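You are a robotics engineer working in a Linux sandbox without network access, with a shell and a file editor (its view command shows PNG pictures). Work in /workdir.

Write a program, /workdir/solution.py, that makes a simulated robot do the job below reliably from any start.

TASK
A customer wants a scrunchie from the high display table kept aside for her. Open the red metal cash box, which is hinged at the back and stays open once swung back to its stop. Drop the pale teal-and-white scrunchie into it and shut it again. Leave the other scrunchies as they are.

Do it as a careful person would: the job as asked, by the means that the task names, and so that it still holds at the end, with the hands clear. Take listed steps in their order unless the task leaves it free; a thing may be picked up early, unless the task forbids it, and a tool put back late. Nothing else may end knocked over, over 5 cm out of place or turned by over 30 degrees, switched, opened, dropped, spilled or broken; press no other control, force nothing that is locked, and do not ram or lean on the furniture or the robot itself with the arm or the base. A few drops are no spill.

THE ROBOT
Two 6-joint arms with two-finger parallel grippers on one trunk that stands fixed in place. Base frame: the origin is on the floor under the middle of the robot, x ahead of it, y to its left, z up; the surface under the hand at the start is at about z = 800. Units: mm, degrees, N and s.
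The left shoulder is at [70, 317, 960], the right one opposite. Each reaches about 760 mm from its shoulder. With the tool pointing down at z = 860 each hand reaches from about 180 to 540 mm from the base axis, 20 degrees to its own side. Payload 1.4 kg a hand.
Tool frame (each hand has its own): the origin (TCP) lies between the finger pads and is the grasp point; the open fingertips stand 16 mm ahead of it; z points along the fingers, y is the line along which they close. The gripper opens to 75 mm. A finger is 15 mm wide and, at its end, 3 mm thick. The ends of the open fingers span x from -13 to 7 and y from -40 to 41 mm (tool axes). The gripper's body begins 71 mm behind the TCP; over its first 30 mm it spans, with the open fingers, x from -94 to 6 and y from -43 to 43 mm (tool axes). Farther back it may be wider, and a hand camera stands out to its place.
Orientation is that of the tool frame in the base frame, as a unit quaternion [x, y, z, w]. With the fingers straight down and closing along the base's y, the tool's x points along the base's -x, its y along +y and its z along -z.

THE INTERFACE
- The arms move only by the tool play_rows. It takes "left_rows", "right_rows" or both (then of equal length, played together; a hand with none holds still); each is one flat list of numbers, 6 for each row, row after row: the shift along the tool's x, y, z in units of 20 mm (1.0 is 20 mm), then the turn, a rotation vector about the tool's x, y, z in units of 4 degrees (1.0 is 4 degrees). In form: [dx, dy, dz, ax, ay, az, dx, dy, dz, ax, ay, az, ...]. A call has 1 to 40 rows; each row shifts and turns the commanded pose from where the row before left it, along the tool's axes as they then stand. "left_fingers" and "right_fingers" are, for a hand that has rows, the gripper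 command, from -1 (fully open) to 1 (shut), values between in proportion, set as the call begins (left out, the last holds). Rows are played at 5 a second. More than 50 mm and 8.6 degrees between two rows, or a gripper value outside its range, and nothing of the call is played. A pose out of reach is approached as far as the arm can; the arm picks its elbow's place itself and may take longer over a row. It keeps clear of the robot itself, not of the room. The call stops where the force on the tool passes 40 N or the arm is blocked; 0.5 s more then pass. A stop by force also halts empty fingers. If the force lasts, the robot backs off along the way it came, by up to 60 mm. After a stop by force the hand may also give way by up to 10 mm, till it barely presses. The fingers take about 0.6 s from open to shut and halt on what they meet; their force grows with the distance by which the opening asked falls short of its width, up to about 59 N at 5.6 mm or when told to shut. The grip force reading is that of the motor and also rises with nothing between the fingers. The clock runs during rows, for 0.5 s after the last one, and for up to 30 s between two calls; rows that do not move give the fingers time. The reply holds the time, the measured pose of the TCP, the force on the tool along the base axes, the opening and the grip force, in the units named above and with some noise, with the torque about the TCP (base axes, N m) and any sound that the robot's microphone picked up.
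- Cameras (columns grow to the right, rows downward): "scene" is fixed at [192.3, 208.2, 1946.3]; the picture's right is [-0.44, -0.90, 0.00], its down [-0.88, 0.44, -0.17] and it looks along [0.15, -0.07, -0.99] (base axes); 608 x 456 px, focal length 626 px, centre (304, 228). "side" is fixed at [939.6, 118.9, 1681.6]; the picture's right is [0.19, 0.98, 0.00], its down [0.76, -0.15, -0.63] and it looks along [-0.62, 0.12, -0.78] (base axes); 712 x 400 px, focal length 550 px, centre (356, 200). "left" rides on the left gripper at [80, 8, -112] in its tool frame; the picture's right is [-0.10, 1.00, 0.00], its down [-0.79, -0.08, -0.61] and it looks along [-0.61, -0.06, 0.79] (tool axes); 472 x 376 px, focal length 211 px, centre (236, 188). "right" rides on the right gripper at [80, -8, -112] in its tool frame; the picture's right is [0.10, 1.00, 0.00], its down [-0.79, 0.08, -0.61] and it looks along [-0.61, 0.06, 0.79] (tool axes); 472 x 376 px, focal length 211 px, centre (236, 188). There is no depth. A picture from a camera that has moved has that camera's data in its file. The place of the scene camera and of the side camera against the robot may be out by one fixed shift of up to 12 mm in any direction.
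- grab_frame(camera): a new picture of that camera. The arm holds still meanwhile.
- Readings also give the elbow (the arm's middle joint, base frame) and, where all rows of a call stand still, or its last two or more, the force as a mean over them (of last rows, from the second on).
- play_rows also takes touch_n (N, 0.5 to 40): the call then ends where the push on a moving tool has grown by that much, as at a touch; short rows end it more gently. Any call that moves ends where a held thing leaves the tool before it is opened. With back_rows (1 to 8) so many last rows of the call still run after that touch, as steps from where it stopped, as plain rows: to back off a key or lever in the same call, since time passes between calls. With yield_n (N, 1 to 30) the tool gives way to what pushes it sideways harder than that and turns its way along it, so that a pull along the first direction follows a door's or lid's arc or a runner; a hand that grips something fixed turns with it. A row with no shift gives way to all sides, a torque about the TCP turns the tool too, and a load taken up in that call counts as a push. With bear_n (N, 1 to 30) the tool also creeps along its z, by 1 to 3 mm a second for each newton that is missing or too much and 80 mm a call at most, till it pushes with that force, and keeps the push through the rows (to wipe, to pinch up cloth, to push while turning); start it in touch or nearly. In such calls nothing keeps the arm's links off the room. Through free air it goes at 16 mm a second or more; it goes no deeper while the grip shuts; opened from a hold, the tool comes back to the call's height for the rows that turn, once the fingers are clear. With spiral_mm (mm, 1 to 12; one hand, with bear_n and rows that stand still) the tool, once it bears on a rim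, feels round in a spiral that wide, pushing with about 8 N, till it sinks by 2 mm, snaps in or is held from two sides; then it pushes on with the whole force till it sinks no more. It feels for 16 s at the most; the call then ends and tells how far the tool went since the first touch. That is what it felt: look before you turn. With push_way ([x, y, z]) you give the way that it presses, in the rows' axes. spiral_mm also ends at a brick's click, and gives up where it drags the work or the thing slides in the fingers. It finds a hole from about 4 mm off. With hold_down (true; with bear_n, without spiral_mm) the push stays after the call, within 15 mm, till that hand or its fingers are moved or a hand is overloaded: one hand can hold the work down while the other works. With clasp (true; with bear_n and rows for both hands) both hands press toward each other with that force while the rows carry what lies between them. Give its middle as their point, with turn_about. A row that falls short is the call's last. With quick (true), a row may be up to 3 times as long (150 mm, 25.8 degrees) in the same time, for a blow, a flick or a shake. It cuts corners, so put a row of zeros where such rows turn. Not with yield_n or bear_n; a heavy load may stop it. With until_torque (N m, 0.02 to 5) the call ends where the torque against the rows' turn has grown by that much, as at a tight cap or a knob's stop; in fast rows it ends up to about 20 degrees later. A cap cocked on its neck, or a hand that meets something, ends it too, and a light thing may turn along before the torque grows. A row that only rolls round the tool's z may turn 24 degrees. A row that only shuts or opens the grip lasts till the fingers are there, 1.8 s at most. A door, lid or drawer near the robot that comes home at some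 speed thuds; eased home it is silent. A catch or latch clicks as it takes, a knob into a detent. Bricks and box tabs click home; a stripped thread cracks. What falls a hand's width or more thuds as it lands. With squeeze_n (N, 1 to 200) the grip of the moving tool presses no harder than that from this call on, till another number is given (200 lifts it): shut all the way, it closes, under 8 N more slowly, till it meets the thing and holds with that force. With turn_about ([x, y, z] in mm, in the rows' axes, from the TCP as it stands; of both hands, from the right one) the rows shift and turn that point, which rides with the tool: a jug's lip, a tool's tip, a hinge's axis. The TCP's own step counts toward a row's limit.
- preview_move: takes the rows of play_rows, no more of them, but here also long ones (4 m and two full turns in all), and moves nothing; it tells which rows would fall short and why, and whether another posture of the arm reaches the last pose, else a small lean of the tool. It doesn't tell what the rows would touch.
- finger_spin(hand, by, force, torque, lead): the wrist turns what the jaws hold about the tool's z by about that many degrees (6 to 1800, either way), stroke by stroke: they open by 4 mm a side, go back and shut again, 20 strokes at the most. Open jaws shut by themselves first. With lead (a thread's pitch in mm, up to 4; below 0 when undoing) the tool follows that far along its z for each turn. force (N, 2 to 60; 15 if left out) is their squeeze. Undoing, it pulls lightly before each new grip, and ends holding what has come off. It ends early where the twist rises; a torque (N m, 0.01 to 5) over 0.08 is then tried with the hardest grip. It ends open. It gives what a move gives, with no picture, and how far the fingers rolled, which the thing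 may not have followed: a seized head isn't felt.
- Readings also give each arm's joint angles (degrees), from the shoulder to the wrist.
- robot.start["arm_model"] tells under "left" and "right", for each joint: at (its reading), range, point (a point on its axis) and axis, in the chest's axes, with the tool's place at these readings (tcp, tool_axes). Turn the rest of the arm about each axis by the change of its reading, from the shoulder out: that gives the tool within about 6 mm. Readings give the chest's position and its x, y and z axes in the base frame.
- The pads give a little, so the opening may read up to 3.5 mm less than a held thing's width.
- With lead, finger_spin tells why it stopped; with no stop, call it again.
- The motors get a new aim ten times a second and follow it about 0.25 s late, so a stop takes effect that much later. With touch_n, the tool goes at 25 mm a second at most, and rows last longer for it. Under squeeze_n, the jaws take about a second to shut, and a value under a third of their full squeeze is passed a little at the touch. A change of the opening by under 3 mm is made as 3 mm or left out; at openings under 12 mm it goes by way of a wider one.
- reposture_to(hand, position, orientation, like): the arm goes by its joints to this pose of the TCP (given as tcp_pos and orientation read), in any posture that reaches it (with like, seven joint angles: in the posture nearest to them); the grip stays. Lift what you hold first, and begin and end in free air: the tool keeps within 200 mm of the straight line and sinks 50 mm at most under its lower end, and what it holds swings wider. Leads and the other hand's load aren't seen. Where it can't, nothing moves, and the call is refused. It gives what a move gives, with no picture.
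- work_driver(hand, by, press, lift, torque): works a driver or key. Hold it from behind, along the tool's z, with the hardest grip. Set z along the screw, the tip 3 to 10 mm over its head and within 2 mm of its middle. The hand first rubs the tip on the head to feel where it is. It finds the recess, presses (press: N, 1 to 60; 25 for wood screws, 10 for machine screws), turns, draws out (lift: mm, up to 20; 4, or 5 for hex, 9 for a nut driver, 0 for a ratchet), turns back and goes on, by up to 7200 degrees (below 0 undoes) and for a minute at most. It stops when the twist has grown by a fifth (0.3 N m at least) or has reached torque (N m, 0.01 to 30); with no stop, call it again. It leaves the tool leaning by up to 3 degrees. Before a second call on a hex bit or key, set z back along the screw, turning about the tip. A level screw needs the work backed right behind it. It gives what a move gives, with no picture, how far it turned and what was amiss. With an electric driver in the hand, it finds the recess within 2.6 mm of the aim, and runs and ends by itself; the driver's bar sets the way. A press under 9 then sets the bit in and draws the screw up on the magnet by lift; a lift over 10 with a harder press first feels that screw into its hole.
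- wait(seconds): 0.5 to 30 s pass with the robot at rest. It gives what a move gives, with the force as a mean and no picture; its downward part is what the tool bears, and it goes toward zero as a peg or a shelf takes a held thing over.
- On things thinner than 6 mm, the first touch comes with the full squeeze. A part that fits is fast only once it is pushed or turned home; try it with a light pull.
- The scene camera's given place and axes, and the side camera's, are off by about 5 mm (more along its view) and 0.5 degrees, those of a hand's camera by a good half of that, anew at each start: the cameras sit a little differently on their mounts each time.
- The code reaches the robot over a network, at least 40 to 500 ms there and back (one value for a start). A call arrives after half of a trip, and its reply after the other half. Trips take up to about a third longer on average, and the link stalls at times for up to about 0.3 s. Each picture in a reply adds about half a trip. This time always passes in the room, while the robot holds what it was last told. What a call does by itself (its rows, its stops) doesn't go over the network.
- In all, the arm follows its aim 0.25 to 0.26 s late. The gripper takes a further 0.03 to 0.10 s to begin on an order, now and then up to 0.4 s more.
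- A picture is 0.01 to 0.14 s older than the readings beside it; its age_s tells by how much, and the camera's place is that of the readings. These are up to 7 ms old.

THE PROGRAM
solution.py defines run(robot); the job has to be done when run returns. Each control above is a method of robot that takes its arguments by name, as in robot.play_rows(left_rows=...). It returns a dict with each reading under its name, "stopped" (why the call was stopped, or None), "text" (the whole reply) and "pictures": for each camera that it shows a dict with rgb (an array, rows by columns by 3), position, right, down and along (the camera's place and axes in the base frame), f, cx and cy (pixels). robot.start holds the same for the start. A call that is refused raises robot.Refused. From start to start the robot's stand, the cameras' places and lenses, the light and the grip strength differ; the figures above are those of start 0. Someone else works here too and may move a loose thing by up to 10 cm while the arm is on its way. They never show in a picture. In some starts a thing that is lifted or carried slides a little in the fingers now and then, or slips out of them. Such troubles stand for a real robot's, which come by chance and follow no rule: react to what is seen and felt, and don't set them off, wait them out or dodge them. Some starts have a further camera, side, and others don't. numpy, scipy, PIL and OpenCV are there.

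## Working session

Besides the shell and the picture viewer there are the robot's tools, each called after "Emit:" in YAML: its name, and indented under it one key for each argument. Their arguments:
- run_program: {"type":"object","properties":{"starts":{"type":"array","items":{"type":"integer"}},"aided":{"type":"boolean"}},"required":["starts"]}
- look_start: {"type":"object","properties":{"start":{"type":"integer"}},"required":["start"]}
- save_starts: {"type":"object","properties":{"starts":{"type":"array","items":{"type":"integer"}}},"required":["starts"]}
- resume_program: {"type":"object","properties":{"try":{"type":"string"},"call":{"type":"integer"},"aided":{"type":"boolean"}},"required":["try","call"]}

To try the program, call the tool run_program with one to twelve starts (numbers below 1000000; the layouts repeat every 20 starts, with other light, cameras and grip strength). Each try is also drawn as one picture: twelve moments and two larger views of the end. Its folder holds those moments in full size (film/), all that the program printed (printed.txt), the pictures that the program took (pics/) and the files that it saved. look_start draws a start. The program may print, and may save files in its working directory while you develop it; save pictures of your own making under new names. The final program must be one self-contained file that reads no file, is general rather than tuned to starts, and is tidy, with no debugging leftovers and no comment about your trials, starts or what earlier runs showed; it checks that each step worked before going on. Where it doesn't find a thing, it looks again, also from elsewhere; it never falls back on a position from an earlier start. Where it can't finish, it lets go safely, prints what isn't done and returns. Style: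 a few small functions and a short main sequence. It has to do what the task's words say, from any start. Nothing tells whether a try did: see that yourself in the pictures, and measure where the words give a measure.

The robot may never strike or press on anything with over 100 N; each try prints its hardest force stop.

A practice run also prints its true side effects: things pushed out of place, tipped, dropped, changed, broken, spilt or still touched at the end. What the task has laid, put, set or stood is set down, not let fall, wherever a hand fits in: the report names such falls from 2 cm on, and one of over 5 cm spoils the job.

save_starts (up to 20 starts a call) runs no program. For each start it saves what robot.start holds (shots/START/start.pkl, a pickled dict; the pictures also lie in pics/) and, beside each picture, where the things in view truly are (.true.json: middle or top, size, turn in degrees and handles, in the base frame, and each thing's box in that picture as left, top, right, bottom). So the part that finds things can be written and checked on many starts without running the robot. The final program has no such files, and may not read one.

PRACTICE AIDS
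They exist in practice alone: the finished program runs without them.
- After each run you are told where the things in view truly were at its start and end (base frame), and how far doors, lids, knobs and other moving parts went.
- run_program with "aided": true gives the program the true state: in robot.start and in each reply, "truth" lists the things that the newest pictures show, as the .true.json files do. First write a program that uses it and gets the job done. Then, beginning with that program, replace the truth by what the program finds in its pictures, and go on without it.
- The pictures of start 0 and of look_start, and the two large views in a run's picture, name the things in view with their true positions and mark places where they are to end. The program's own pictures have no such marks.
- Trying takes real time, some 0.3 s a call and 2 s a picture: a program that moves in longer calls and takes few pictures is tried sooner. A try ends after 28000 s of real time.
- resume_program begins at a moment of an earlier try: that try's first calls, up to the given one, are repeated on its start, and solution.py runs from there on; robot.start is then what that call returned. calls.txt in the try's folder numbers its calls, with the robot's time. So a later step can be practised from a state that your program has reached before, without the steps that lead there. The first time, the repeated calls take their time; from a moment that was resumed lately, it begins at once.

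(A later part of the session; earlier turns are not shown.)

```bash
cd /workdir; cat src/a_see.py
```

```text
"""Open the red cash box, put the teal scrunchie into it and shut it again.

Lengths are in mm, angles in degrees and poses are 4 x 4 matrices. The box's own frame has its
origin under its middle, x toward the hinge, y to the left and z up.
"""
import copy

import cv2
import numpy as np
from numpy.linalg import inv, norm
from scipy.spatial import ConvexHull
from scipy.spatial.transform import Rotation


# ---------------------------------------------------------------- geometry

def pose(shift=(0, 0, 0), turn=(0, 0, 0)):
    matrix = np.eye(4)
    matrix[:3, :3] = cv2.Rodrigues(np.radians(np.array(turn, float)))[0]
    matrix[:3, 3] = shift
    return matrix


def apply(matrix, points):
    return np.asarray(points, float) @ matrix[:3, :3].T + matrix[:3, 3]


def turn_about(point, turn):
    return pose(point, turn) @ pose(np.negative(point))


def turn_of(matrix):
    return Rotation.from_matrix(matrix[:3, :3]).as_rotvec(degrees=True)


def hand_pose(place, heading, pitch, roll=0, point=(0, 0, 0)):
    """The pose that puts a point of the tool at a place, pointing `pitch` below the horizon."""
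    return (pose(place, (0, 0, heading)) @ pose(turn=(0, 90 + pitch, 0))
            @ pose(turn=(0, 0, roll)) @ pose(-np.array(point)))


class Solid:
    """A convex shape, given by its corners."""

    def __init__(self, corners):
        hull = ConvexHull(corners)
        self.planes = hull.equations
        pairs = [(f, g, np.delete(hull.simplices[f], k)) for f, others in enumerate(hull.neighbors)
                 for k, g in enumerate(others) if f < g]
        self.faces = np.array([(f, g) for f, g, _ in pairs])
        self.ends = hull.points[[ends for _, _, ends in pairs]]

    def hit(self, eye, rays):
        """Which of the rays from the eye meet the shape."""
        slope = rays @ self.planes[:, :3].T + 1e-12
        reach = -(self.planes @ np.append(eye, 1)) / slope
        return np.where(slope < 0, reach, 0).max(-1) < np.where(slope > 0, reach, np.inf).min(-1)

    def outline(self, eye, step):
        """Points on the outline as seen from the eye, each with the way out of the shape."""
        facing = (self.planes @ np.append(eye, 1) > 0)[self.faces]
        points, outs = [], []
        for edge in np.flatnonzero(facing[:, 0] != facing[:, 1]):
            a, b = self.ends[edge]
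            count = int(norm(b - a) / step + 0.7)
            out = np.cross(a - eye, b - a)
            out *= np.sign(out @ self.planes[self.faces[edge], :3].sum(0)) / norm(out)
            points += [a + (b - a) * (k + 0.5) / count for k in range(count)]
            outs += [out] * count
        return np.reshape(points, (-1, 3)), np.reshape(outs, (-1, 3))


def shell(*levels):
    """A shape from level rectangles with cut corners: (height, half depth, half width, cut)."""
    return Solid([(sx * (depth - cx), sy * (width - cy), z) for z, depth, width, cut in levels
                  for sx in (-1, 1) for sy in (-1, 1) for cx, cy in ((cut, 0), (0, cut))])


def fingers(opening):
    """Tip and root of both fingers, in the tool frame."""
    waist = [(-26.5, 0, -14.5), (8, 0, -14.5), (8, 6.3, -14.5)]
    tip = [(-1.7, 0, 15.6), (-9.7, 0, 9.3), (-20.9, 0, -5.8), (8, 0, 15), (8, 0.9, 14.5), (8, 3.7, 0)]
    root = [(-41.2, 0, -37.5), (-51, 0, -53.2), (8, 0, -53.2), (8, 22.5, -53.2)]
    return [Solid((np.array(waist + piece) + (0, opening / 2, 0)) * (1, side, 1))
            for side in (1, -1) for piece in (tip, root)]


BODY = shell((0, 75.7, 115.8, 1.3), (53, 83.2, 125, 5.4))
LID = shell((53, 83.2, 125, 5.4), (76, 81.8, 122.9, 6), (81.4, 73.4, 110.4, 4))
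LIP = Solid([(x, y, z) for x in (-89, -82) for y in (-35, 35) for z in (57, 65)])
LOCK = Solid([(x, 11 * np.cos(a), 31.7 + 11 * np.sin(a)) for a in np.arange(20) * np.pi / 10
              for x in (-81, -83)])
HINGE = np.array([84.5, 0, 54])
HEEL = np.array([75.7, 0, 0])
LID_STOP = 105
SCRUNCHIE = Solid([(r * np.cos(a), r * np.sin(a), z) for a in np.arange(20) * np.pi / 10
                   for r, z in ((34, -14), (44, -5), (44, 5), (34, 14))])
INNER_BAND = [(24 * np.cos(a), 24 * np.sin(a), 9) for a in np.arange(40) * np.pi / 20]
PALM = Solid([(x, y, z) for x in (-94, 16) for y in (-62, 62) for z in (-100, -53)])
CAMERA = Solid([(x, y, z) for x in (-80, 105) for y in (-34, 34) for z in (-170, -95)])
TABLE = 800
MIDDLE = np.array([380, 200, 900])  # of the space that the hands work in


# ---------------------------------------------------------------- what is known

class Belief:
    """Best values and joint spread of where the things are and how far the robot's data are off."""

    SPREAD = {"box": (300, 300, 4, 40), "lid": (1,), "tilt": (0.05,),
              "scrunchie": (300, 300, 100), "ruffle": (2,),
              "scene": (8, 8, 10, 0.5, 0.5, 0.5), "side": (8, 8, 10, 0.5, 0.5, 0.5),
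              **{hand + part: spread for hand in ("left", "right") for part, spread in (
                  ("", (3, 3, 3, 0.3, 0.3, 0.3)), (" arm", (4, 4, 4, 1.2, 1.2, 1.2)),
                  (" wrist", (3, 3, 3, 2.5, 2.5, 2.5)))}}

    def __init__(self):
        ends = np.cumsum([len(spread) for spread in self.SPREAD.values()])
        self.index = {name: np.arange(end - len(spread), end)
                      for (name, spread), end in zip(self.SPREAD.items(), ends)}
        self.values = np.zeros(ends[-1])
        self["box"], self["scrunchie"] = (*MIDDLE[:2], 0, 0), MIDDLE
        self.cov = np.diag(np.concatenate(list(self.SPREAD.values())) ** 2.0)

    def __getitem__(self, name):
        return self.values[self.index[name]]

    def __setitem__(self, name, value):
        self.values[self.index[name]] = value

    def copy(self):
        twin = copy.copy(self)
        twin.values, twin.cov = self.values.copy(), self.cov.copy()
        return twin

    def loosen(self, name, spread):
        self.cov[self.index[name], self.index[name]] += np.square(spread)

    def reset(self, name, value, spread):
        self[name] = value
        self.cov[self.index[name], :] = self.cov[:, self.index[name]] = 0
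        self.loosen(name, spread)

    def fitted(self, prior, misfit, names, scale):
        """Robust Gauss-Newton steps from here that weigh `misfit` (pixels) against the prior."""
        result, firmness = self.copy(), inv(prior.cov)
        for _ in range(3):
            error = misfit(result)
            slopes = np.zeros((len(error), len(self.values)))
            for i in np.concatenate([self.index[name] for name in names]):
                result.values[i] += 0.01
                slopes[:, i] = (misfit(result) - error) / 0.01
                result.values[i] -= 0.01
            weights = min(1, 40 / len(error)) / (scale ** 2 + error ** 2)
            result.cov = inv(firmness + slopes.T * weights @ slopes)
            result.values -= result.cov @ (slopes.T @ (weights * error)
                                           + firmness @ (result.values - prior.values))
        return result

    def spot(self):
        x, y, z, heading = self["box"]
        return pose((x, y, TABLE + z), (0, 0, heading))

    def box(self):
        return self.spot() @ turn_about(HEEL, (0, self["tilt"][0], 0))

    def lid(self, angle=None):
        angle = self["lid"][0] if angle is None else angle
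        return self.box() @ turn_about(HINGE, (0, angle, 0))

    def scrunchie(self):
        return pose(self["scrunchie"]) @ np.diag([1 + self["ruffle"][0] / 100] * 3 + [1])

    def errors(self, hand):
        """The two poses between which a read tool pose is put to give the true one."""
        arm, wrist = self[hand + " arm"], self[hand + " wrist"]
        return pose(MIDDLE + arm[:3], arm[3:]) @ pose(-MIDDLE), pose(wrist[:3], wrist[3:])

    def true(self, hand, read):
        arm, wrist = self.errors(hand)
        return arm @ read @ wrist

    def read(self, hand, true):
        arm, wrist = self.errors(hand)
        return inv(arm) @ true @ inv(wrist)


# ---------------------------------------------------------------- seeing

def redness(rgb):
    r, g, b = np.moveaxis(np.log(rgb + 12), -1, 0)
    return np.clip((r - g - abs(g - b) - 0.1) / 0.5, 0, 1)


def plainness(rgb):
    return 1 - redness(rgb)


def tealness(rgb):
    r, g, b = np.moveaxis(np.log(rgb + 25), -1, 0)
    return np.clip((g - r) / 0.1, 0, 1) * np.clip((g - b + 0.07) / 0.06, 0, 1) * (rgb[..., 1] > 45)


def paleness(rgb):
    """Teal and white alike, as against pink, yellow and dark; bare wood counts too."""
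    r, g, b = np.moveaxis(np.log(rgb + 25), -1, 0)
    return (np.clip((0.14 + g - (r + b) / 2) / 0.08, 0, 1) * np.clip((0.42 - g + b) / 0.15, 0, 1)
            * np.clip((rgb[..., 1] - 30) / 40, 0, 1))


def coolness(rgb):
    """Teal more than white, and white more than bare wood."""
    r, g, b = np.moveaxis(np.log(rgb + 25), -1, 0)
    return np.clip((np.minimum(g, b) - r + 0.42) / 0.35, 0, 1) * np.clip((rgb[..., 1] - 30) / 40, 0, 1)


def darkness(rgb):
    return np.clip(5 - np.log(rgb.max(-1) + 25), 0, 1)


def camera_pose(picture):
    matrix = pose(picture["position"])
    axes = np.transpose([picture[axis] for axis in ("right", "down", "along")])
    matrix[:3, :3] = Rotation.from_matrix(axes).as_matrix()
    return matrix


class View:
    """A picture, and how things would show in it for a given belief."""

    def __init__(self, name, picture, arm=None, other=None):
        self.name, self.rgb = name, picture["rgb"].astype(np.float32)
        self.focal, self.centre = picture["f"], np.array([picture["cx"], picture["cy"]]) - 0.5
        self.read, self.arm = camera_pose(picture), arm
        self.unknowns, self.gripper = [name], []
        if arm:
            self.unknowns += [name + " arm", name + " wrist"]
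            self.gripper = [(solid, self.tool) for solid in fingers(arm.width) + [PALM]]
        if other:
            self.gripper += [(solid, lambda belief: belief.true(other.side, other.read))
                             for solid in fingers(other.width) + [PALM, CAMERA]]

    def tool(self, belief):
        return belief.true(self.name, self.read @ inv(self.arm.mount))

    def camera(self, belief):
        given = self.tool(belief) @ self.arm.mount if self.arm else self.read
        return given @ pose(belief[self.name][:3], belief[self.name][3:])

    def pixels(self, belief, frame, points):
        seen = apply(inv(self.camera(belief)) @ frame(belief), points)
        return self.centre + self.focal * seen[:, :2] / np.maximum(seen[:, 2:], 1)

    def shade(self, belief, frame, points, colour):
        """How much of a colour shows at these points, from 0 to 1."""
        at = self.pixels(belief, frame, points).astype(np.float32)
        return colour(cv2.remap(self.rgb, at[None], None, cv2.INTER_LINEAR)).mean()

    def covered(self, belief, parts, pixels):
        rays = np.insert((pixels - self.centre) / self.focal, 2, 1, axis=-1)
        hit = np.zeros(pixels.shape[:-1], bool)
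        for solid, frame in parts:
            eye = inv(frame(belief)) @ self.camera(belief)
            hit |= solid.hit(eye[:3, 3], rays @ eye[:3, :3].T)
        return hit

    def outline(self, belief, parts, blockers):
        """For each part, the points of the common outline that are in plain view, with normals."""
        found = []
        for part in parts:
            solid, frame = part
            eye = (inv(frame(belief)) @ self.camera(belief))[:3, 3]
            points, outs = solid.outline(eye, max(2, 3 * norm(eye) / self.focal))
            at = self.pixels(belief, frame, points)
            normals = self.pixels(belief, frame, points + outs * 0.1) - at
            normals /= norm(normals, axis=1)[:, None] + 1e-9
            keep = np.all((at > 5) & (at < np.array(self.rgb.shape[1::-1]) - 6), axis=1)
            others = [other for other in parts if other is not part] + blockers
            for margin, hiders in ((3, others), (0.3, others), (-3, blockers)):
                keep &= ~self.covered(belief, hiders, at + margin * normals)
            found.append((frame, points[keep], normals[keep]))
        return found

    def edges(self, colour, at, normals, reach):
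        """Where the colour ends along each normal, in pixels from `at`; NaN where it does not."""
        steps = np.arange(-reach - 3, reach + 3.1, 0.5)
        grid = (at[:, None] + steps[:, None] * normals[:, None]).astype(np.float32)
        line = cv2.remap(self.rgb, grid, None, cv2.INTER_LINEAR, borderMode=cv2.BORDER_REPLICATE)
        shade = colour(line)
        drop = (shade[:, :-12] + shade[:, 2:-10] - shade[:, 10:-2] - shade[:, 12:]) / 2
        best = drop.argmax(1)
        window = line[np.arange(len(at))[:, None], best[:, None] + np.arange(13)]
        inside, outside = window[:, :3].mean(1)[:, None], window[:, 10:].mean(1)[:, None]
        share = (((window[:, 2:11] - outside) * (inside - outside)).sum(2)
                 / (((inside - outside) ** 2).sum(2) + 1e-6))
        offset = steps[best + 2] - 0.25 + np.clip(share, 0, 1).sum(1) / 2
        return np.where(drop.max(1) > 0.3, offset, np.nan)

    def search(self, belief, parts, colour, reach):
        """Slides the parts' shadow over the picture; gives the best score (0 to 1) and shift."""
        cell = 4
        shade = cv2.resize(colour(self.rgb), None, fx=1 / cell, fy=1 / cell,
                           interpolation=cv2.INTER_AREA) * 2 - 1
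        grid = np.moveaxis(np.indices(shade.shape)[::-1], 0, -1) * cell + (cell - 1) / 2
        shade[self.covered(belief, self.gripper, grid)] = 0
        shadow = self.covered(belief, parts, grid).astype(np.float32)
        border = cv2.dilate(shadow, np.ones((5, 5))) - shadow
        if not shadow.any() or not border.any():
            return 0, np.zeros(2)
        pad = int(reach / cell)
        scores = cv2.matchTemplate(np.pad(shade, pad),
                                   shadow / shadow.sum() - border / border.sum(), cv2.TM_CCORR)
        _, score, _, where = cv2.minMaxLoc(scores)
        return score / 2, (np.array(where) - pad) * cell

    def fit(self, prior, parts, colour, names, shift=(0, 0), reaches=(12, 7, 4, 3), grain=0.6, hiders=()):
        """Lays the parts' outline on the colour's edges; gives the belief and the share that fits."""
        blockers = [part for part in (*self.gripper, *hiders) if part not in parts]
        belief, share = prior, 0
        for reach in reaches:
            outline = self.outline(belief, parts, blockers)
            normals = np.concatenate([n for _, _, n in outline])

            def place(guess):
                return np.concatenate([self.pixels(guess, frame, p) for frame, p, _ in outline])

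            if len(normals) < 12:
                return prior, 0
            at = place(belief) + shift
            offsets = self.edges(colour, at, normals, reach)
            good = np.isfinite(offsets)
            if good.sum() < 10:
                return prior, 0

            def misfit(guess):
                return (((place(guess) - at) * normals).sum(1) - offsets)[good]

            if np.any(shift):
                belief = belief.fitted(prior, lambda guess: (place(guess) - at).ravel(),
                                       names + self.unknowns, 5)
            belief = belief.fitted(prior, misfit, names + self.unknowns, max(grain, reach / 5))
            share, shift = np.sum(abs(misfit(belief)) < 2.5 * grain) / len(good), (0, 0)
        return belief, share


BOX_PARTS = [(BODY, Belief.box), (LID, Belief.lid), (LIP, Belief.lid)]
LOCK_PARTS = [(LOCK, Belief.box)]
SCRUNCHIE_PARTS = [(SCRUNCHIE, Belief.scrunchie)]
```

```bash
cd /workdir; cat src/b_move.py; cat src/z_dev.py
```

```text
# ---------------------------------------------------------------- moving

class Unfinished(Exception):
    """A step that could not be done."""


class Arm:
    STIFFNESS = (80, 80, 80, 80, 10, 10, 10)  # of each joint, in N m per radian

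    def __init__(self, side, start):
        self.side, self.model, self.chest = side, start["arm_model"][side], pose(start["chest position"])
        self.note(start)
        self.aim = self.home = self.read
        self.mount = inv(self.read) @ camera_pose(start["pictures"][side])

    def note(self, reply):
        self.read = pose(reply[self.side + "_tcp_pos"])
        self.read[:3, :3] = Rotation.from_quat(reply[self.side + "_orientation"]).as_matrix()
        self.width, self.force = reply[self.side + "_width"], np.array(reply[self.side + "_ft_force"])
        self.angles = np.array(reply[self.side + "_joint angles"])

    def strain(self, force, torque=(0, 0, 0)):
        """What to put before the command so that the soft joints exert this force and torque."""
        chain, strain = self.chest, np.eye(4)
        for point, axis, turn, stiffness in zip(self.model["point"], self.model["axis"],
                                                self.angles - self.model["at"], self.STIFFNESS):
            at, along = apply(chain, point), chain[:3, :3] @ axis
            load = along @ (np.cross(self.read[:3, 3] - at, force) / 1000 + torque)
            strain = strain @ turn_about(at, along * np.degrees(load / stiffness))
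            chain = chain @ turn_about(point, np.multiply(axis, turn))
        return strain


def rows_between(start, goal, count):
    """Rows for a straight line with an even turn."""
    step, turn = (goal - start)[:3, 3] / count, turn_of(inv(start) @ goal) / count
    return [np.append(step @ (start @ pose(turn=turn * k))[:3, :3] / 20, turn / 4)
            for k in range(count)]


def shifted(matrix, shift):
    return pose(shift) @ matrix


def jaws(opening):
    return 1 - opening / 37.5


class Rig:
    """The robot together with the belief about it and its surroundings."""

    def __init__(self, robot):
        self.robot, self.belief, self.clicked, self.spot = robot, Belief(), False, None
        self.left, self.right = Arm("left", robot.start), Arm("right", robot.start)
        self.fixed = [name for name in ("scene", "side") if name in robot.start["pictures"]]
        self.view("right")

    def accept(self, belief):
        """Takes over a new belief; tells whether there was one."""
        self.belief = belief or self.belief
        return belief is not None

    def where(self, arm):
        return self.belief.true(arm.side, arm.read)

    def view(self, camera):
        """A new picture; a hand's camera is first checked against the fingers that it sees."""
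        arm = {"left": self.left, "right": self.right}.get(camera)
        reply = self.robot.grab_frame(camera=camera)
        self.clicked |= "click" in reply["text"]
        view = View(camera, reply["pictures"][camera], arm, None if arm is self.left else self.left)
        if arm and arm.width > 40:
            belief, share = view.fit(self.belief, view.gripper[:4], darkness, [], reaches=(10, 6, 3, 3))
            if share > 0.45:
                self.belief = belief
        if arm:
            self.belief.loosen(camera + " wrist", (0.8, 0.8, 0.8, 0.3, 0.3, 0.3))
        return view

    def play(self, paths, step=30, turn=6, still=0, **options):
        """Takes each arm through its list of poses (as read); tells whether all rows were played."""
        rows = {arm: [] for arm in paths}
        for goals in zip(*paths.values()):
            count = 1 + int(max(max(norm((goal - arm.aim)[:3, 3]) / step,
                                    norm(turn_of(inv(arm.aim) @ goal)) / turn)
                                for arm, goal in zip(paths, goals)))
            for arm, goal in zip(paths, goals):
                rows[arm] += rows_between(arm.aim, goal, count)
                arm.aim = goal
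        flat = {arm.side + "_rows": np.ravel(rows[arm]).tolist() + [0.0] * 6 * still for arm in paths}
        for first in range(0, len(next(iter(flat.values()))), 240):
            reply = self.robot.play_rows(
                **{name: numbers[first:first + 240] for name, numbers in flat.items()}, **options)
            for arm in (self.left, self.right):
                arm.note(reply)
            self.clicked |= "click" in reply["text"]
            if reply["stopped"] or "out of reach" in reply["text"]:
                for arm in paths:
                    arm.aim = arm.read
                return False
        return True

    def move(self, arm, *goals, **options):
        return self.play({arm: [self.belief.read(arm.side, goal) for goal in goals]}, **options)

    def grip(self, arm, opening, **options):
        options[arm.side + "_fingers"] = jaws(opening)
        self.play({arm: [arm.aim]}, still=5, **options)

    def push(self, arm, calm, force, **options):
        """Lets the hand press from a calm command with a force given in the box's axes."""
        self.play({arm: [arm.strain(self.belief.spot()[:3, :3] @ force) @ calm]}, still=1, **options)

    def relax(self, *arms):
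        self.play({arm: [arm.read] for arm in arms}, step=8)

    def steepest(self, arm, path, pitches):
        """The first of the pitches at which the arm reaches all the poses of `path(pitch)`."""
        for pitch in pitches:
            goals = [arm.aim] + [self.belief.read(arm.side, goal) for goal in path(pitch)]
            rows = [rows_between(a, b, 1) for a, b in zip(goals, goals[1:])]
            reply = self.robot.preview_move(**{arm.side + "_rows": np.ravel(rows).tolist()})
            if "fall short" not in reply["text"]:
                break
        return pitch


# ---- development hooks
import pickle
np.set_printoptions(precision=1, suppress=True, linewidth=200)
LOG = []; OUT = []; FITS = []; TRUTH = {}
def SAY(*a): OUT.append(' '.join(f'{x:.1f}' if isinstance(x, float) else str(x) for x in a))
def NOTE(what, view, fitted, parts, colour, score, shift, share):
    im = cv2.resize(view.rgb, None, fx=2, fy=2, interpolation=cv2.INTER_CUBIC).clip(0, 255); im = (255 * (im / 255.) ** .7).astype(np.uint8)
    for fr, p, n in view.outline(fitted, parts, view.gripper):
        if not len(p): continue
        at = view.pixels(fitted, fr, p); off = view.edges(colour, at, n, 3)
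        for u, o in zip(at, off): cv2.circle(im, tuple(np.int32(((u + .5) * 2 - .5) * 8)), 10, (0, 255, 0) if abs(o) < 1.5 else (255, 255, 0) if np.isfinite(o) else (0, 128, 255), -1, cv2.LINE_AA, 3)
    k = len(FITS); FITS.append(k); cv2.imwrite(f'fit{k:03d}.jpg', im[..., ::-1])
    t = TRUTH.get('cash box'); e = ''
    if what == 'box':
        e = f"tilt {fitted['tilt'][0]:.1f} lid {fitted['lid'][0]:.1f}"
        if t: e += f"/{TRUTH.get('cash box lid', {}).get('now')} err {fitted['box'] - [*t['centre'][:2], 0, t['yaw'] + 90]}"
    else: e = str(fitted['ruffle']) + (f" err {fitted['scrunchie'] - TRUTH['c0'] * [1, 1, 0] - [40, 230.5, 971]}" if 'c0' in TRUTH else '')
    SAY(f'  fit{k} {what[:3]} {view.name} {score:.2f} {shift} sh {share:.2f}', e)
def SHOW(rig, text):
    R = rig.belief.box()[:3, :3]; r = [x for x in LOG if 'left_ft_force' in x][-1]; t = TRUTH.get('cash box'); o = ''
    for a in (rig.left, rig.right):
        if a is rig.left or text[:4] in ('stem', 'pull'):
            o += f" {a.side[0]} {apply(inv(rig.belief.box()) @ rig.where(a), TIP if a is rig.left else (0, a.width / 2, 16))} F{np.array(r.get(a.side + '_mean force', r[a.side + '_ft_force'])) @ R} w{a.width}"
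            if text[:4] in ('stem', 'pull'):
                z = (inv(rig.belief.box()) @ rig.where(a))[:3, 2]; o += f" h{np.degrees(np.arctan2(z[1], z[0])):.0f}p{-np.degrees(np.arcsin(z[2])):.0f}"
    if t: o += f" box {(np.array(t['centre']) - TRUTH['c0']) @ R} {t['yaw'] + 79} {t['tilt']} lid {TRUTH.get('cash box lid', {}).get('now')}"
    SAY(text, o)
class Spy:
    def __init__(s, robot): s.r = robot; s.start = robot.start; s.Refused = robot.Refused; s.keep(robot.start)
    def keep(s, r):
        LOG.append(r)
        for t in r.get('truth', []):
            TRUTH[t['name']] = t
            if t['name'] == 'cash box': TRUTH.setdefault('c0', np.array(t['centre']))
        if r is not s.start:
            for x in r['text'].split('\n'):
                if not x.startswith(('time', 'left_', 'right_', 'chest', 'left joints', 'right joints', 'every row', 'stops so far')) and 'taken' not in r: SAY('  !', len(LOG) - 1, x.replace('out of reach, approached as far as the arm can', 'OOR')[:100])
    def __getattr__(s, name):
        def call(**kw):
            r = getattr(s.r, name)(**kw); s.keep(r); return r
        return call
plain_run = run
def run(robot):
    try: plain_run(Spy(robot))
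    finally:
        open('out.txt', 'w').write('\n'.join(OUT) + '\n'); pickle.dump(LOG, open('log.pkl', 'wb'))
```

```bash
cd /workdir; cat src/c_job.py
```

```text
# ---------------------------------------------------------------- finding things

TIP = (3, 0, 16)
CLEAR = TABLE + 245  # the fingertips pass over the display at this height
ASIDE = hand_pose((210, 470, CLEAR), 10, 75)
LOOKOUTS = [hand_pose((260, 300, CLEAR + 60), 0, 85), hand_pose((260, 450, CLEAR + 60), 10, 85)]


def in_box(belief, place, heading, pitch, roll=0, point=TIP):
    return belief.box() @ hand_pose(place, heading, pitch, roll, point)


def likeliest(view, guesses, parts, colour, reach):
    """The two guesses whose shadows suit the view best, each with its score and shift."""
    found = [(*view.search(guess, parts, colour, reach), guess) for guess in guesses]
    return sorted(found, key=lambda entry: -entry[0])[:2]


def box_guesses(belief, loose=(200, 200, 0, 20), lids=(0, LID_STOP), turns=range(-40, 41, 10)):
    for turn in turns:
        for lid in lids:
            guess = belief.copy()
            guess["box"] += (0, 0, 0, turn)
            guess.loosen("box", loose)
            guess.reset("lid", lid, 1)
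            yield guess


def match_box(view, guesses, reach):
    fits = [(score, *view.fit(guess, BOX_PARTS, redness, ["box", "lid", "tilt"], shift))
            for score, shift, guess in likeliest(view, guesses, BOX_PARTS, redness, reach)]
    score, fitted, share = max(fits, key=lambda fit: fit[0] + fit[2])
    NOTE("box", view, fitted, BOX_PARTS, redness, score, [round(f[0] + f[2], 2) for f in fits], share)
    return fitted if score > 0.3 and share > 0.35 else None


def scrunchie_guesses(belief):
    for height in (15, 90, 165):
        guess = belief.copy()
        guess.reset("scrunchie", (*belief["scrunchie"][:2], TABLE + height), (300, 300, 40))
        guess.reset("ruffle", 1, 2)
        yield guess


def match_scrunchie(view, guesses, reach):
    """The teal scrunchie is told from the others by the colour of its inner band."""
    fits = []
    for score, shift, guess in likeliest(view, guesses, SCRUNCHIE_PARTS, tealness, reach):
        size = view.focal / norm(guess["scrunchie"] - view.camera(guess)[:3, 3])
        colour = paleness if guess["scrunchie"][2] > TABLE + 60 else coolness
        fitted, share = view.fit(guess, SCRUNCHIE_PARTS, colour, ["scrunchie", "ruffle"], shift,
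                                 3 + size * np.array([12, 6, 4, 3]), max(1, 2 * size))
        teal = view.shade(fitted, Belief.scrunchie, INNER_BAND, tealness)
        fits.append((score + share + teal, fitted if teal > 0.25 and share > 0.35 else None))
        NOTE("scrunchie", view, fitted, SCRUNCHIE_PARTS, colour, score, f'{shift} teal {teal:.2f}', share)
    return max(fits, key=lambda fit: fit[0])[1]


def survey(rig, name, guesses, match):
    """Searches the whole of the fixed cameras' views for a thing, and failing that the hand's."""
    step_aside(rig)
    found = None
    for view in map(rig.view, rig.fixed):
        found = (match(view, [found], 60) if found else match(view, guesses(rig.belief), 400)) or found
    for lookout in LOOKOUTS:
        if not found and rig.move(rig.left, lookout, still=1):
            found = match(rig.view("left"), guesses(rig.belief), 300)
    if not rig.accept(found):
        raise Unfinished(f"the {name} was not found")


def step_aside(rig):
    """Takes the left hand back, up and out of the fixed cameras' way."""
    hand = rig.where(rig.left)
    if hand[2, 3] < CLEAR - 30:
        hand = hand @ pose((0, 0, -20))
        rig.move(rig.left, hand, shifted(hand, (0, 0, CLEAR - hand[2, 3])), step=20)
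    rig.move(rig.left, ASIDE)


def sight_box(rig):
    """Checks the box with the hand's camera; tells whether it was near where it was believed."""
    view = rig.view("left")
    return rig.accept(match_box(view, box_guesses(rig.belief, (4, 4, 0, 1), turns=[0]), 40))


def sight_front(rig, arm, loose):
    """The same from close before the shut box, by its lock and its body, for its lid glares here."""
    view, guess = rig.view(arm.side), rig.belief.copy()
    guess.loosen("box", loose)
    score, shift = view.search(guess, LOCK_PARTS, plainness, 48)
    guess, share = view.fit(guess, LOCK_PARTS, plainness, ["box"], shift, (4, 3, 2), 0.8)
    NOTE("box", view, guess, LOCK_PARTS, plainness, score, shift, share)
    return score > 0.3 and share > 0.5 and rig.accept(
        view.fit(guess, BOX_PARTS[:1], redness, ["box"], reaches=(6, 3, 3), hiders=BOX_PARTS)[0])


def sight_scrunchie(rig, afresh=False):
    view = rig.view("left")
    rig.belief.loosen("scrunchie", (1, 1, 0))
    return rig.accept(match_scrunchie(view, scrunchie_guesses(rig.belief), 160) if afresh
                      else match_scrunchie(view, [rig.belief], 48))


def box_is_open(rig):
    """Brings the left hand over the box and finds out how it stands."""
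    for side in (0, 0, 80, -40):
        rig.move(rig.left, in_box(rig.belief, (-80, side, 190), 0, 72), still=1)
        if sight_box(rig):
            return rig.belief["lid"][0] > 50
        survey(rig, "cash box", box_guesses, match_box)
    raise Unfinished("the cash box was not made out from close by")


def line_up(rig, arm, goal, sight, far, near, tolerance):
    """Runs a hand up to `goal(near)` till it arrives true, for its joints stick and sag.

    Gives the shift that makes a command come true, or None if the target is lost.
    """
    lead = np.zeros(3)
    for _ in range(7):
        run_up = [shifted(goal(out), lead) for out in (far, near)]
        if not (rig.move(arm, *run_up, step=7, still=2) and sight()):
            return None
        error = (goal(near) - rig.where(arm))[:3, 3]
        SAY('servo', error @ rig.belief.box()[:3, :3], lead)
        if np.all(abs(error @ rig.belief.box()[:3, :3]) < tolerance):
            break
        lead += 0.65 * error
    return (rig.belief.true(arm.side, arm.aim) - rig.where(arm))[:3, 3]


# ---------------------------------------------------------------- opening

PIVOT = (-2, 0, 16)  # the fingertips' upper corner
GRASP = np.array([-88, 0, 55])  # where it lies when they hold the lip
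PROP = 52  # the right hand's opening while it brakes the box


def at_lip(belief, angle, pitch=51, out=0):
    """The hand's pose with the fingertips beside the lid's lip, or `out` mm short of it."""
    return belief.lid(angle) @ hand_pose((-85 - out, 0, 59), 0, pitch - angle, point=PIVOT)


def holds_lip(rig):
    return 65 < rig.left.width < 72.5


def pinch_lip(rig):
    """Takes the lip by its ends, which fit narrowly between the open fingers."""
    def goal(out):
        return at_lip(rig.belief, 0, out=out)

    def sight():
        return sight_front(rig, left, (1, 1, 0, 0.2))

    left = rig.left
    rig.move(left, goal(45), still=1, left_fingers=-1)
    found = sight_front(rig, left, (6, 6, 0, 1.5))
    lead = line_up(rig, left, goal, sight, 28, 9, (5, 1.1, 2.5)) if found else None
    if lead is None:
        return False
    rig.move(left, shifted(goal(-3), lead), step=4, still=1)
    calm = left.aim
    rig.push(left, calm, (2, 0, 0), step=4)
    for _ in range(6):
        rig.push(left, calm, (4, 0, 0), step=4)
        if apply(inv(rig.belief.box()) @ rig.where(left), PIVOT)[2] < GRASP[2] + 1.8:
            break
        calm = shifted(calm, (0, 0, -1.5))
    rig.grip(left, 0, squeeze_n=200)
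    rig.play({left: [calm]})
    SAY('pinch', rig.left.width, apply(inv(rig.belief.box()) @ rig.where(rig.left), PIVOT))
    return holds_lip(rig)


def follow_lip(rig, part):
    """Tells from the hand on the lip where the box is, and its "tilt" or else its "lid"'s angle."""
    belief, hand = rig.belief, rig.where(rig.left)
    lip, axis = apply(hand, PIVOT), HEEL if part == "tilt" else HINGE
    heights = np.array([apply(inv(belief.spot()), lip)[2], GRASP[2]]) - axis[2]
    now, shut = np.degrees(np.arcsin(np.clip(heights / norm(GRASP - axis), -1, 1)))
    belief.reset("tilt", 0, 0.05)
    belief.reset("lid", 0, 0.05)
    belief.reset(part, now - shut, 0.8)
    belief["box"] = (*belief["box"][:3], np.degrees(np.arctan2(-hand[0, 1], hand[1, 1])))
    belief["box"] += np.append((lip - apply(belief.lid(), GRASP))[:2], (0, 0))


def lid_is_free(rig):
    """Tells whether the lid alone is lifted: the red inside then shows where the lock would be."""
    follow_lip(rig, "tilt")
    lock = [(-83, y, z) for y in range(-6, 7, 3) for z in range(26, 39, 3)]
    free = holds_lip(rig) and rig.view("left").shade(rig.belief, Belief.box, lock, redness) > 0.8
    SAY('foot', free, TRUTH.get('cash box lid', {}).get('now'))
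    return free


def lift_lip(rig):
    """Lifts the lip a little, and far enough from the trunk for the right hand to get under it."""
    left, belief = rig.left, rig.belief
    follow_lip(rig, "tilt")
    room = pose((np.clip(440 - rig.spot[0, 3], 0, 100), 0, 0))
    raised = rig.spot @ room @ turn_about(HEEL, (0, 11, 0)) @ inv(belief.box()) @ rig.where(left)
    lead = np.array([0, 0, 10.0])
    for _ in range(4):
        rig.move(left, shifted(raised, lead), step=8, turn=3, still=2)
        error = (raised - rig.where(left))[:3, 3]
        SHOW(rig, f'tilt {error}')
        if not holds_lip(rig) or np.all(abs(error) < (12, 12, 3)):
            break
        lead += 0.8 * error
    return holds_lip(rig)


def at_wall(belief, out, heading=24):
    """The right hand's pose with one fingertip on the table and one on the box, or `out` mm short."""
    return belief.spot() @ hand_pose((-72, 2, 47), heading, 25, 88, (0, PROP / 2, 16 + out))


def way_to_wall(belief):
    """The right hand's way there, close to the trunk and clear of the displays."""
    return [hand_pose((220, -280, 1000), 20, 75), hand_pose((160, -140, 1000), 40, 52),
            belief.spot() @ hand_pose((-205, -150, 140), 32, 45, 0, TIP),
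            belief.spot() @ hand_pose((-170, -65, 120), 33, 38, 20, TIP), at_wall(belief, 75, 26)]


def prop_wall(rig):
    """Sets the right hand against the box's front, under the lip."""
    def goal(out):
        return at_wall(rig.belief, out)

    def sight():
        return sight_front(rig, rig.right, 0)

    follow_lip(rig, "tilt")
    lead = line_up(rig, rig.right, goal, sight, 50, 22, (10, 5, 3)) if sight() else None
    if lead is not None:
        rig.move(rig.right, shifted(goal(0), lead - (0, 0, 6)), step=5, still=1)
        rig.push(rig.right, rig.right.aim, (5, 0, -4), step=8)
    SHOW(rig, 'stem3')
    return lead is not None and holds_lip(rig)


def pry(rig):
    """Draws the box against the right fingertip, which brakes its body, and lifts the lip harder."""
    left, right, axes = rig.left, rig.right, rig.belief.box()[:3, :3]
    start, post, moved, lift = left.read, right.read, np.zeros(3), 7
    for step in range(20):
        push = min(10 + 6 * step, 23)
        pull = left.strain(axes @ (-push - 1, 0, lift)) @ shifted(start, axes @ (moved * (1, 0, 1)))
        brake = right.strain(axes @ (push, 0.15 * push, -3 - 0.27 * push)) @ post
        done = rig.play({left: [pull], right: [brake]}, step=10, turn=2, still=2)
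        jump = (left.read - start)[:3, 3] @ axes - moved
        moved += jump
        SHOW(rig, f'pull {push} {lift:.1f} {norm((right.aim - right.read)[:3, 3]):.0f}')
        gave = jump[2] > 7 or norm(jump) > 14 or moved[2] > 27
        if gave or not done or not holds_lip(rig) or lid_is_free(rig):
            break
        lift += 1.3 if jump[2] < 2.5 else 0.3
    rig.relax(left, right)
    SHOW(rig, f'pull end')


def free_catch(rig):
    """A firm catch outweighs the box, and then it takes both hands to free it."""
    right = rig.right
    if lift_lip(rig) and not lid_is_free(rig):
        way = way_to_wall(rig.belief)
        if rig.move(right, *way, right_fingers=jaws(PROP)) and prop_wall(rig):
            pry(rig)
        rig.move(right, rig.where(right) @ pose((0, 0, -40)), step=8)
        passed = 1 + np.argmin([norm((goal - rig.where(right))[:3, 3]) for goal in way])
        rig.move(right, *way[:passed][::-1], step=20)
    if not lid_is_free(rig):
        return False
    follow_lip(rig, "lid")
    rig.move(rig.left, at_lip(rig.belief, 22, 56), step=8, still=2)
    return lid_is_free(rig)


def slide_box(rig, part):
    """Slides the box by its lip back to its spot, where the lid swings clear of its neighbours."""
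    for _ in range(4):
        follow_lip(rig, part)
        off = inv(rig.belief.spot()) @ rig.spot
        SHOW(rig, f'slide {off[:2, 3]} {apply(off, HINGE)[1]:.1f}')
        if not holds_lip(rig) or np.all(np.abs([*off[:2, 3], apply(off, HINGE)[1]]) < (12, 6, 5)):
            break
        goal = rig.spot @ inv(rig.belief.spot()) @ rig.belief.true("left", rig.left.aim)
        rig.move(rig.left, goal, step=5, turn=2, still=1)
    return holds_lip(rig)


def swing_open(rig):
    """Takes the lip along its arc. The hand tilts along as far as it can, or it rolls off the lip."""
    steep, last = (rig.steepest(rig.left, lambda pitch: [at_lip(rig.belief, angle + 2, pitch + 2)],
                                range(82, 45, -6)) for angle in (85, LID_STOP))
    angles = np.linspace(rig.belief["lid"][0] + 4, LID_STOP, 20)
    pitches = np.interp(angles, (10, 45, 85, LID_STOP), (50, 78, steep, last))
    rig.move(rig.left, *[at_lip(rig.belief, angle, pitch) for angle, pitch in zip(angles, pitches)],
             step=10, still=2, squeeze_n=30)
    SHOW(rig, f'swing {steep} {last}')


def let_go(rig):
    rig.relax(rig.left)
    rig.grip(rig.left, 75)
    rig.move(rig.left, shifted(rig.where(rig.left), rig.belief.spot()[:3, :3] @ (-50, 0, 15)), step=12)
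    rig.belief.reset("tilt", 0, 0.05)
    rig.belief.loosen("box", (5, 5, 0, 2))


def open_box(rig):
    if box_is_open(rig):
        return True
    if pinch_lip(rig):
        if rig.spot is None:
            rig.spot = rig.belief.spot() @ pose((0, 2, 0))
        if free_catch(rig) and slide_box(rig, "lid"):
            swing_open(rig)
        elif slide_box(rig, "tilt"):
            rig.belief.reset("tilt", 0, 0.05)
            rig.move(rig.left, at_lip(rig.belief, 0), step=5, still=1)
    let_go(rig)
    return box_is_open(rig)


# ---------------------------------------------------------------- the scrunchie

ASTRIDE = 54  # the opening that puts one finger into the ring's middle


def at_ring(belief, centre, pitch, out=None):
    """The hand's pose astride a ring's right wall, `out` mm short of it, or else clear above it."""
    slope, tip = np.radians(min(90, pitch + 10)), max(centre[2] - 11, TABLE + 7)
    if out is None:
        out = max(80, (CLEAR - tip) / np.sin(slope))
    place = (-out * np.cos(slope), -29, tip + out * np.sin(slope))
    return pose((*centre[:2], 0), (0, 0, belief["box"][3])) @ hand_pose(place, 0, pitch, point=(2, 0, 15))


def holds_scrunchie(rig):
    return 4 < rig.left.width < 40


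def scrunchie_in_box(rig):
    place = apply(inv(rig.belief.box()), rig.belief["scrunchie"])
    SAY('in box', place)
    return bool(np.all(abs(place) < (55, 95, 42)))


def ring_pitch(rig, limit=78):
    """The steepest pitch at which the scrunchie is within reach, with some to spare."""
    return rig.steepest(rig.left, lambda pitch: [
        at_ring(rig.belief, rig.belief["scrunchie"], pitch + 3, out) for out in (None, 50)],
        range(limit, 45, -5))


def locate_scrunchie(rig):
    """Looks at it from two places above, which gives its height."""
    pitch = ring_pitch(rig)
    for side in (80, 0):
        above = at_ring(rig.belief, rig.belief["scrunchie"], pitch)
        rig.move(rig.left, shifted(above, rig.belief.box()[:3, :3] @ (-20, side, 0)),
                 still=1, left_fingers=jaws(ASTRIDE))
        if not sight_scrunchie(rig, afresh=side > 0):
            return False
    return True


def pick_scrunchie(rig, pitch):
    def goal(out=None):
        return at_ring(rig.belief, rig.belief["scrunchie"], pitch, out)

    left = rig.left
    rig.move(left, goal())
    lead = line_up(rig, left, goal, lambda: sight_scrunchie(rig), 60, 35, (3, 3, 5))
    if lead is not None and rig.move(left, shifted(goal(0), lead), step=6, still=2):
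        SAY('down', apply(inv(rig.belief.scrunchie()) @ rig.where(left), TIP) @ rig.belief.box()[:3, :3], left.force)
        rig.grip(left, 0, squeeze_n=20)
        SAY('grip', left.width)
    rig.move(left, goal(), step=10)
    return holds_scrunchie(rig)


def lay_scrunchie(rig, centre, pitch):
    """Lets it go just above a place and takes the hand away again."""
    left = rig.left
    if rig.move(left, at_ring(rig.belief, centre, pitch, 120), at_ring(rig.belief, centre, pitch, 40), step=15):
        rig.move(left, at_ring(rig.belief, centre, pitch, 12), step=6, still=1)
    SHOW(rig, 'laid')
    rig.relax(left)
    rig.grip(left, ASTRIDE)
    rig.move(left, at_ring(rig.belief, centre, pitch, 120), step=15, still=1)
    rig.belief.reset("scrunchie", centre, (20, 20, 5))


def carry_scrunchie(rig, pitch):
    """Takes it over the box; tells whether it is still held and the box stands open below it."""
    over = in_box(rig.belief, (-25, -20, 170), 0, pitch)
    if rig.move(rig.left, in_box(rig.belief, (20, 130, 240), 0, pitch), over, step=20, still=1):
        if not sight_box(rig):
            box_is_open(rig)
    return holds_scrunchie(rig) and rig.belief["lid"][0] > 50


def stow_scrunchie(rig):
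    survey(rig, "teal scrunchie", scrunchie_guesses, match_scrunchie)
    if not locate_scrunchie(rig):
        return False
    if scrunchie_in_box(rig):
        return True
    pitch = ring_pitch(rig, 78 if rig.belief["scrunchie"][2] > TABLE + 100 else 50)
    SAY('pitch', pitch)
    if not (pick_scrunchie(rig, pitch) and carry_scrunchie(rig, pitch)):
        put_back(rig)
        return False
    lay_scrunchie(rig, apply(rig.belief.box(), (0, 10, 18)), pitch)
    return sight_scrunchie(rig) and scrunchie_in_box(rig)


def put_back(rig):
    """Returns the scrunchie to where it was taken from, if it is held."""
    if holds_scrunchie(rig):
        pitch, centre = -np.degrees(np.arcsin(rig.where(rig.left)[2, 2])), rig.belief["scrunchie"]
        step_aside(rig)
        rig.move(rig.left, at_ring(rig.belief, centre, pitch))
        lay_scrunchie(rig, centre, pitch)


# ---------------------------------------------------------------- shutting

CAGE = 62  # the opening with the lid's edge between the fingers


def at_edge(belief, angle, pitch, depth, upper, gap=0):
    """The pose with the lid's front edge between the fingers, `depth` mm up the upper or lower pad."""
    edge, pad = ((-80, 55, 78), CAGE / 2 - gap) if upper else ((-83, 55, 53), -CAGE / 2)
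    return belief.lid(angle) @ hand_pose(edge, 0, pitch - angle, 90, (3, pad, 16 - depth))


def lower_lid(rig):
    """Tips the lid forward with the upper finger and lets it down on the lower one."""
    def around(depth, pitch):
        return at_edge(rig.belief, LID_STOP, pitch, depth, True, 10)

    left = rig.left
    top = rig.steepest(left, lambda pitch: [around(-25, pitch), around(25, pitch)], range(70, 44, -5))
    rig.move(left, in_box(rig.belief, (20, 55, 260), 0, top, 45), around(-25, top),
             still=1, left_fingers=jaws(CAGE))
    if not (sight_box(rig) and rig.move(left, around(25, top), step=8, still=1)):
        rig.move(left, around(-25, top), in_box(rig.belief, (20, 55, 260), 0, top, 45), step=12)
        return
    SHOW(rig, 'caged')
    tipping = [at_edge(rig.belief, angle, np.interp(angle, (80, LID_STOP), (66, top)), 25, True)
               for angle in range(LID_STOP, 74, -5)]
    sinking = [at_edge(rig.belief, angle, np.interp(angle, (10, 60), (44, 66)),
                       np.interp(angle, (10, 60), (22, 30)), False) for angle in range(60, 9, -5)]
    rig.move(left, *tipping, step=6)
    SHOW(rig, 'tipped')
    rig.move(left, *sinking, step=9, still=1)
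    SHOW(rig, 'low')
    rig.move(left, at_edge(rig.belief, 4, 44, 18, False), step=5, still=1)
    SHOW(rig, 'down')
    for _ in range(2):
        if rig.move(left, at_edge(rig.belief, 1, 44, -22, False), step=4, left_fingers=-1):
            break
    rig.move(left, in_box(rig.belief, (-90, 40, 140), 0, 60, 70))


def press_lid(rig):
    """Presses the lid's front down till the catch takes."""
    left, above = rig.left, in_box(rig.belief, (-58, 0, 125), 0, 75)
    rig.move(left, above, left_fingers=1)
    rig.move(left, in_box(rig.belief, (-58, 0, 81), 0, 75), step=8, still=1)
    calm = left.aim
    for force in range(5, 26, 5):
        if not rig.clicked:
            rig.push(left, calm, (0, 0, -force), step=5)
            SHOW(rig, f'press {force}')
    rig.move(left, above, step=12)


def shut_box(rig):
    rig.clicked = False
    if box_is_open(rig):
        lower_lid(rig)
        if box_is_open(rig):
            return False
    if not rig.clicked:
        press_lid(rig)
        box_is_open(rig)
    return rig.belief["lid"][0] < (50 if rig.clicked else 2)


# ---------------------------------------------------------------- the job

def run(robot):
    rig = Rig(robot)
    to_do = {"open the cash box": open_box, "put the teal scrunchie into it": stow_scrunchie,
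             "shut the cash box": shut_box}
    try:
        survey(rig, "cash box", box_guesses, match_box)
        for name, step in list(to_do.items()):
            if not any(SAY('TRY', name) or step(rig) for _ in range(5)):
                break
            del to_do[name]
    except (Unfinished, robot.Refused) as reason:
        print("Stopped:", reason)
        put_back(rig)
    SHOW(rig, 'end')
    rig.grip(rig.left, 75)
    step_aside(rig)
    print("Not done: " + ", ".join(to_do) if to_do else "Done.")
```

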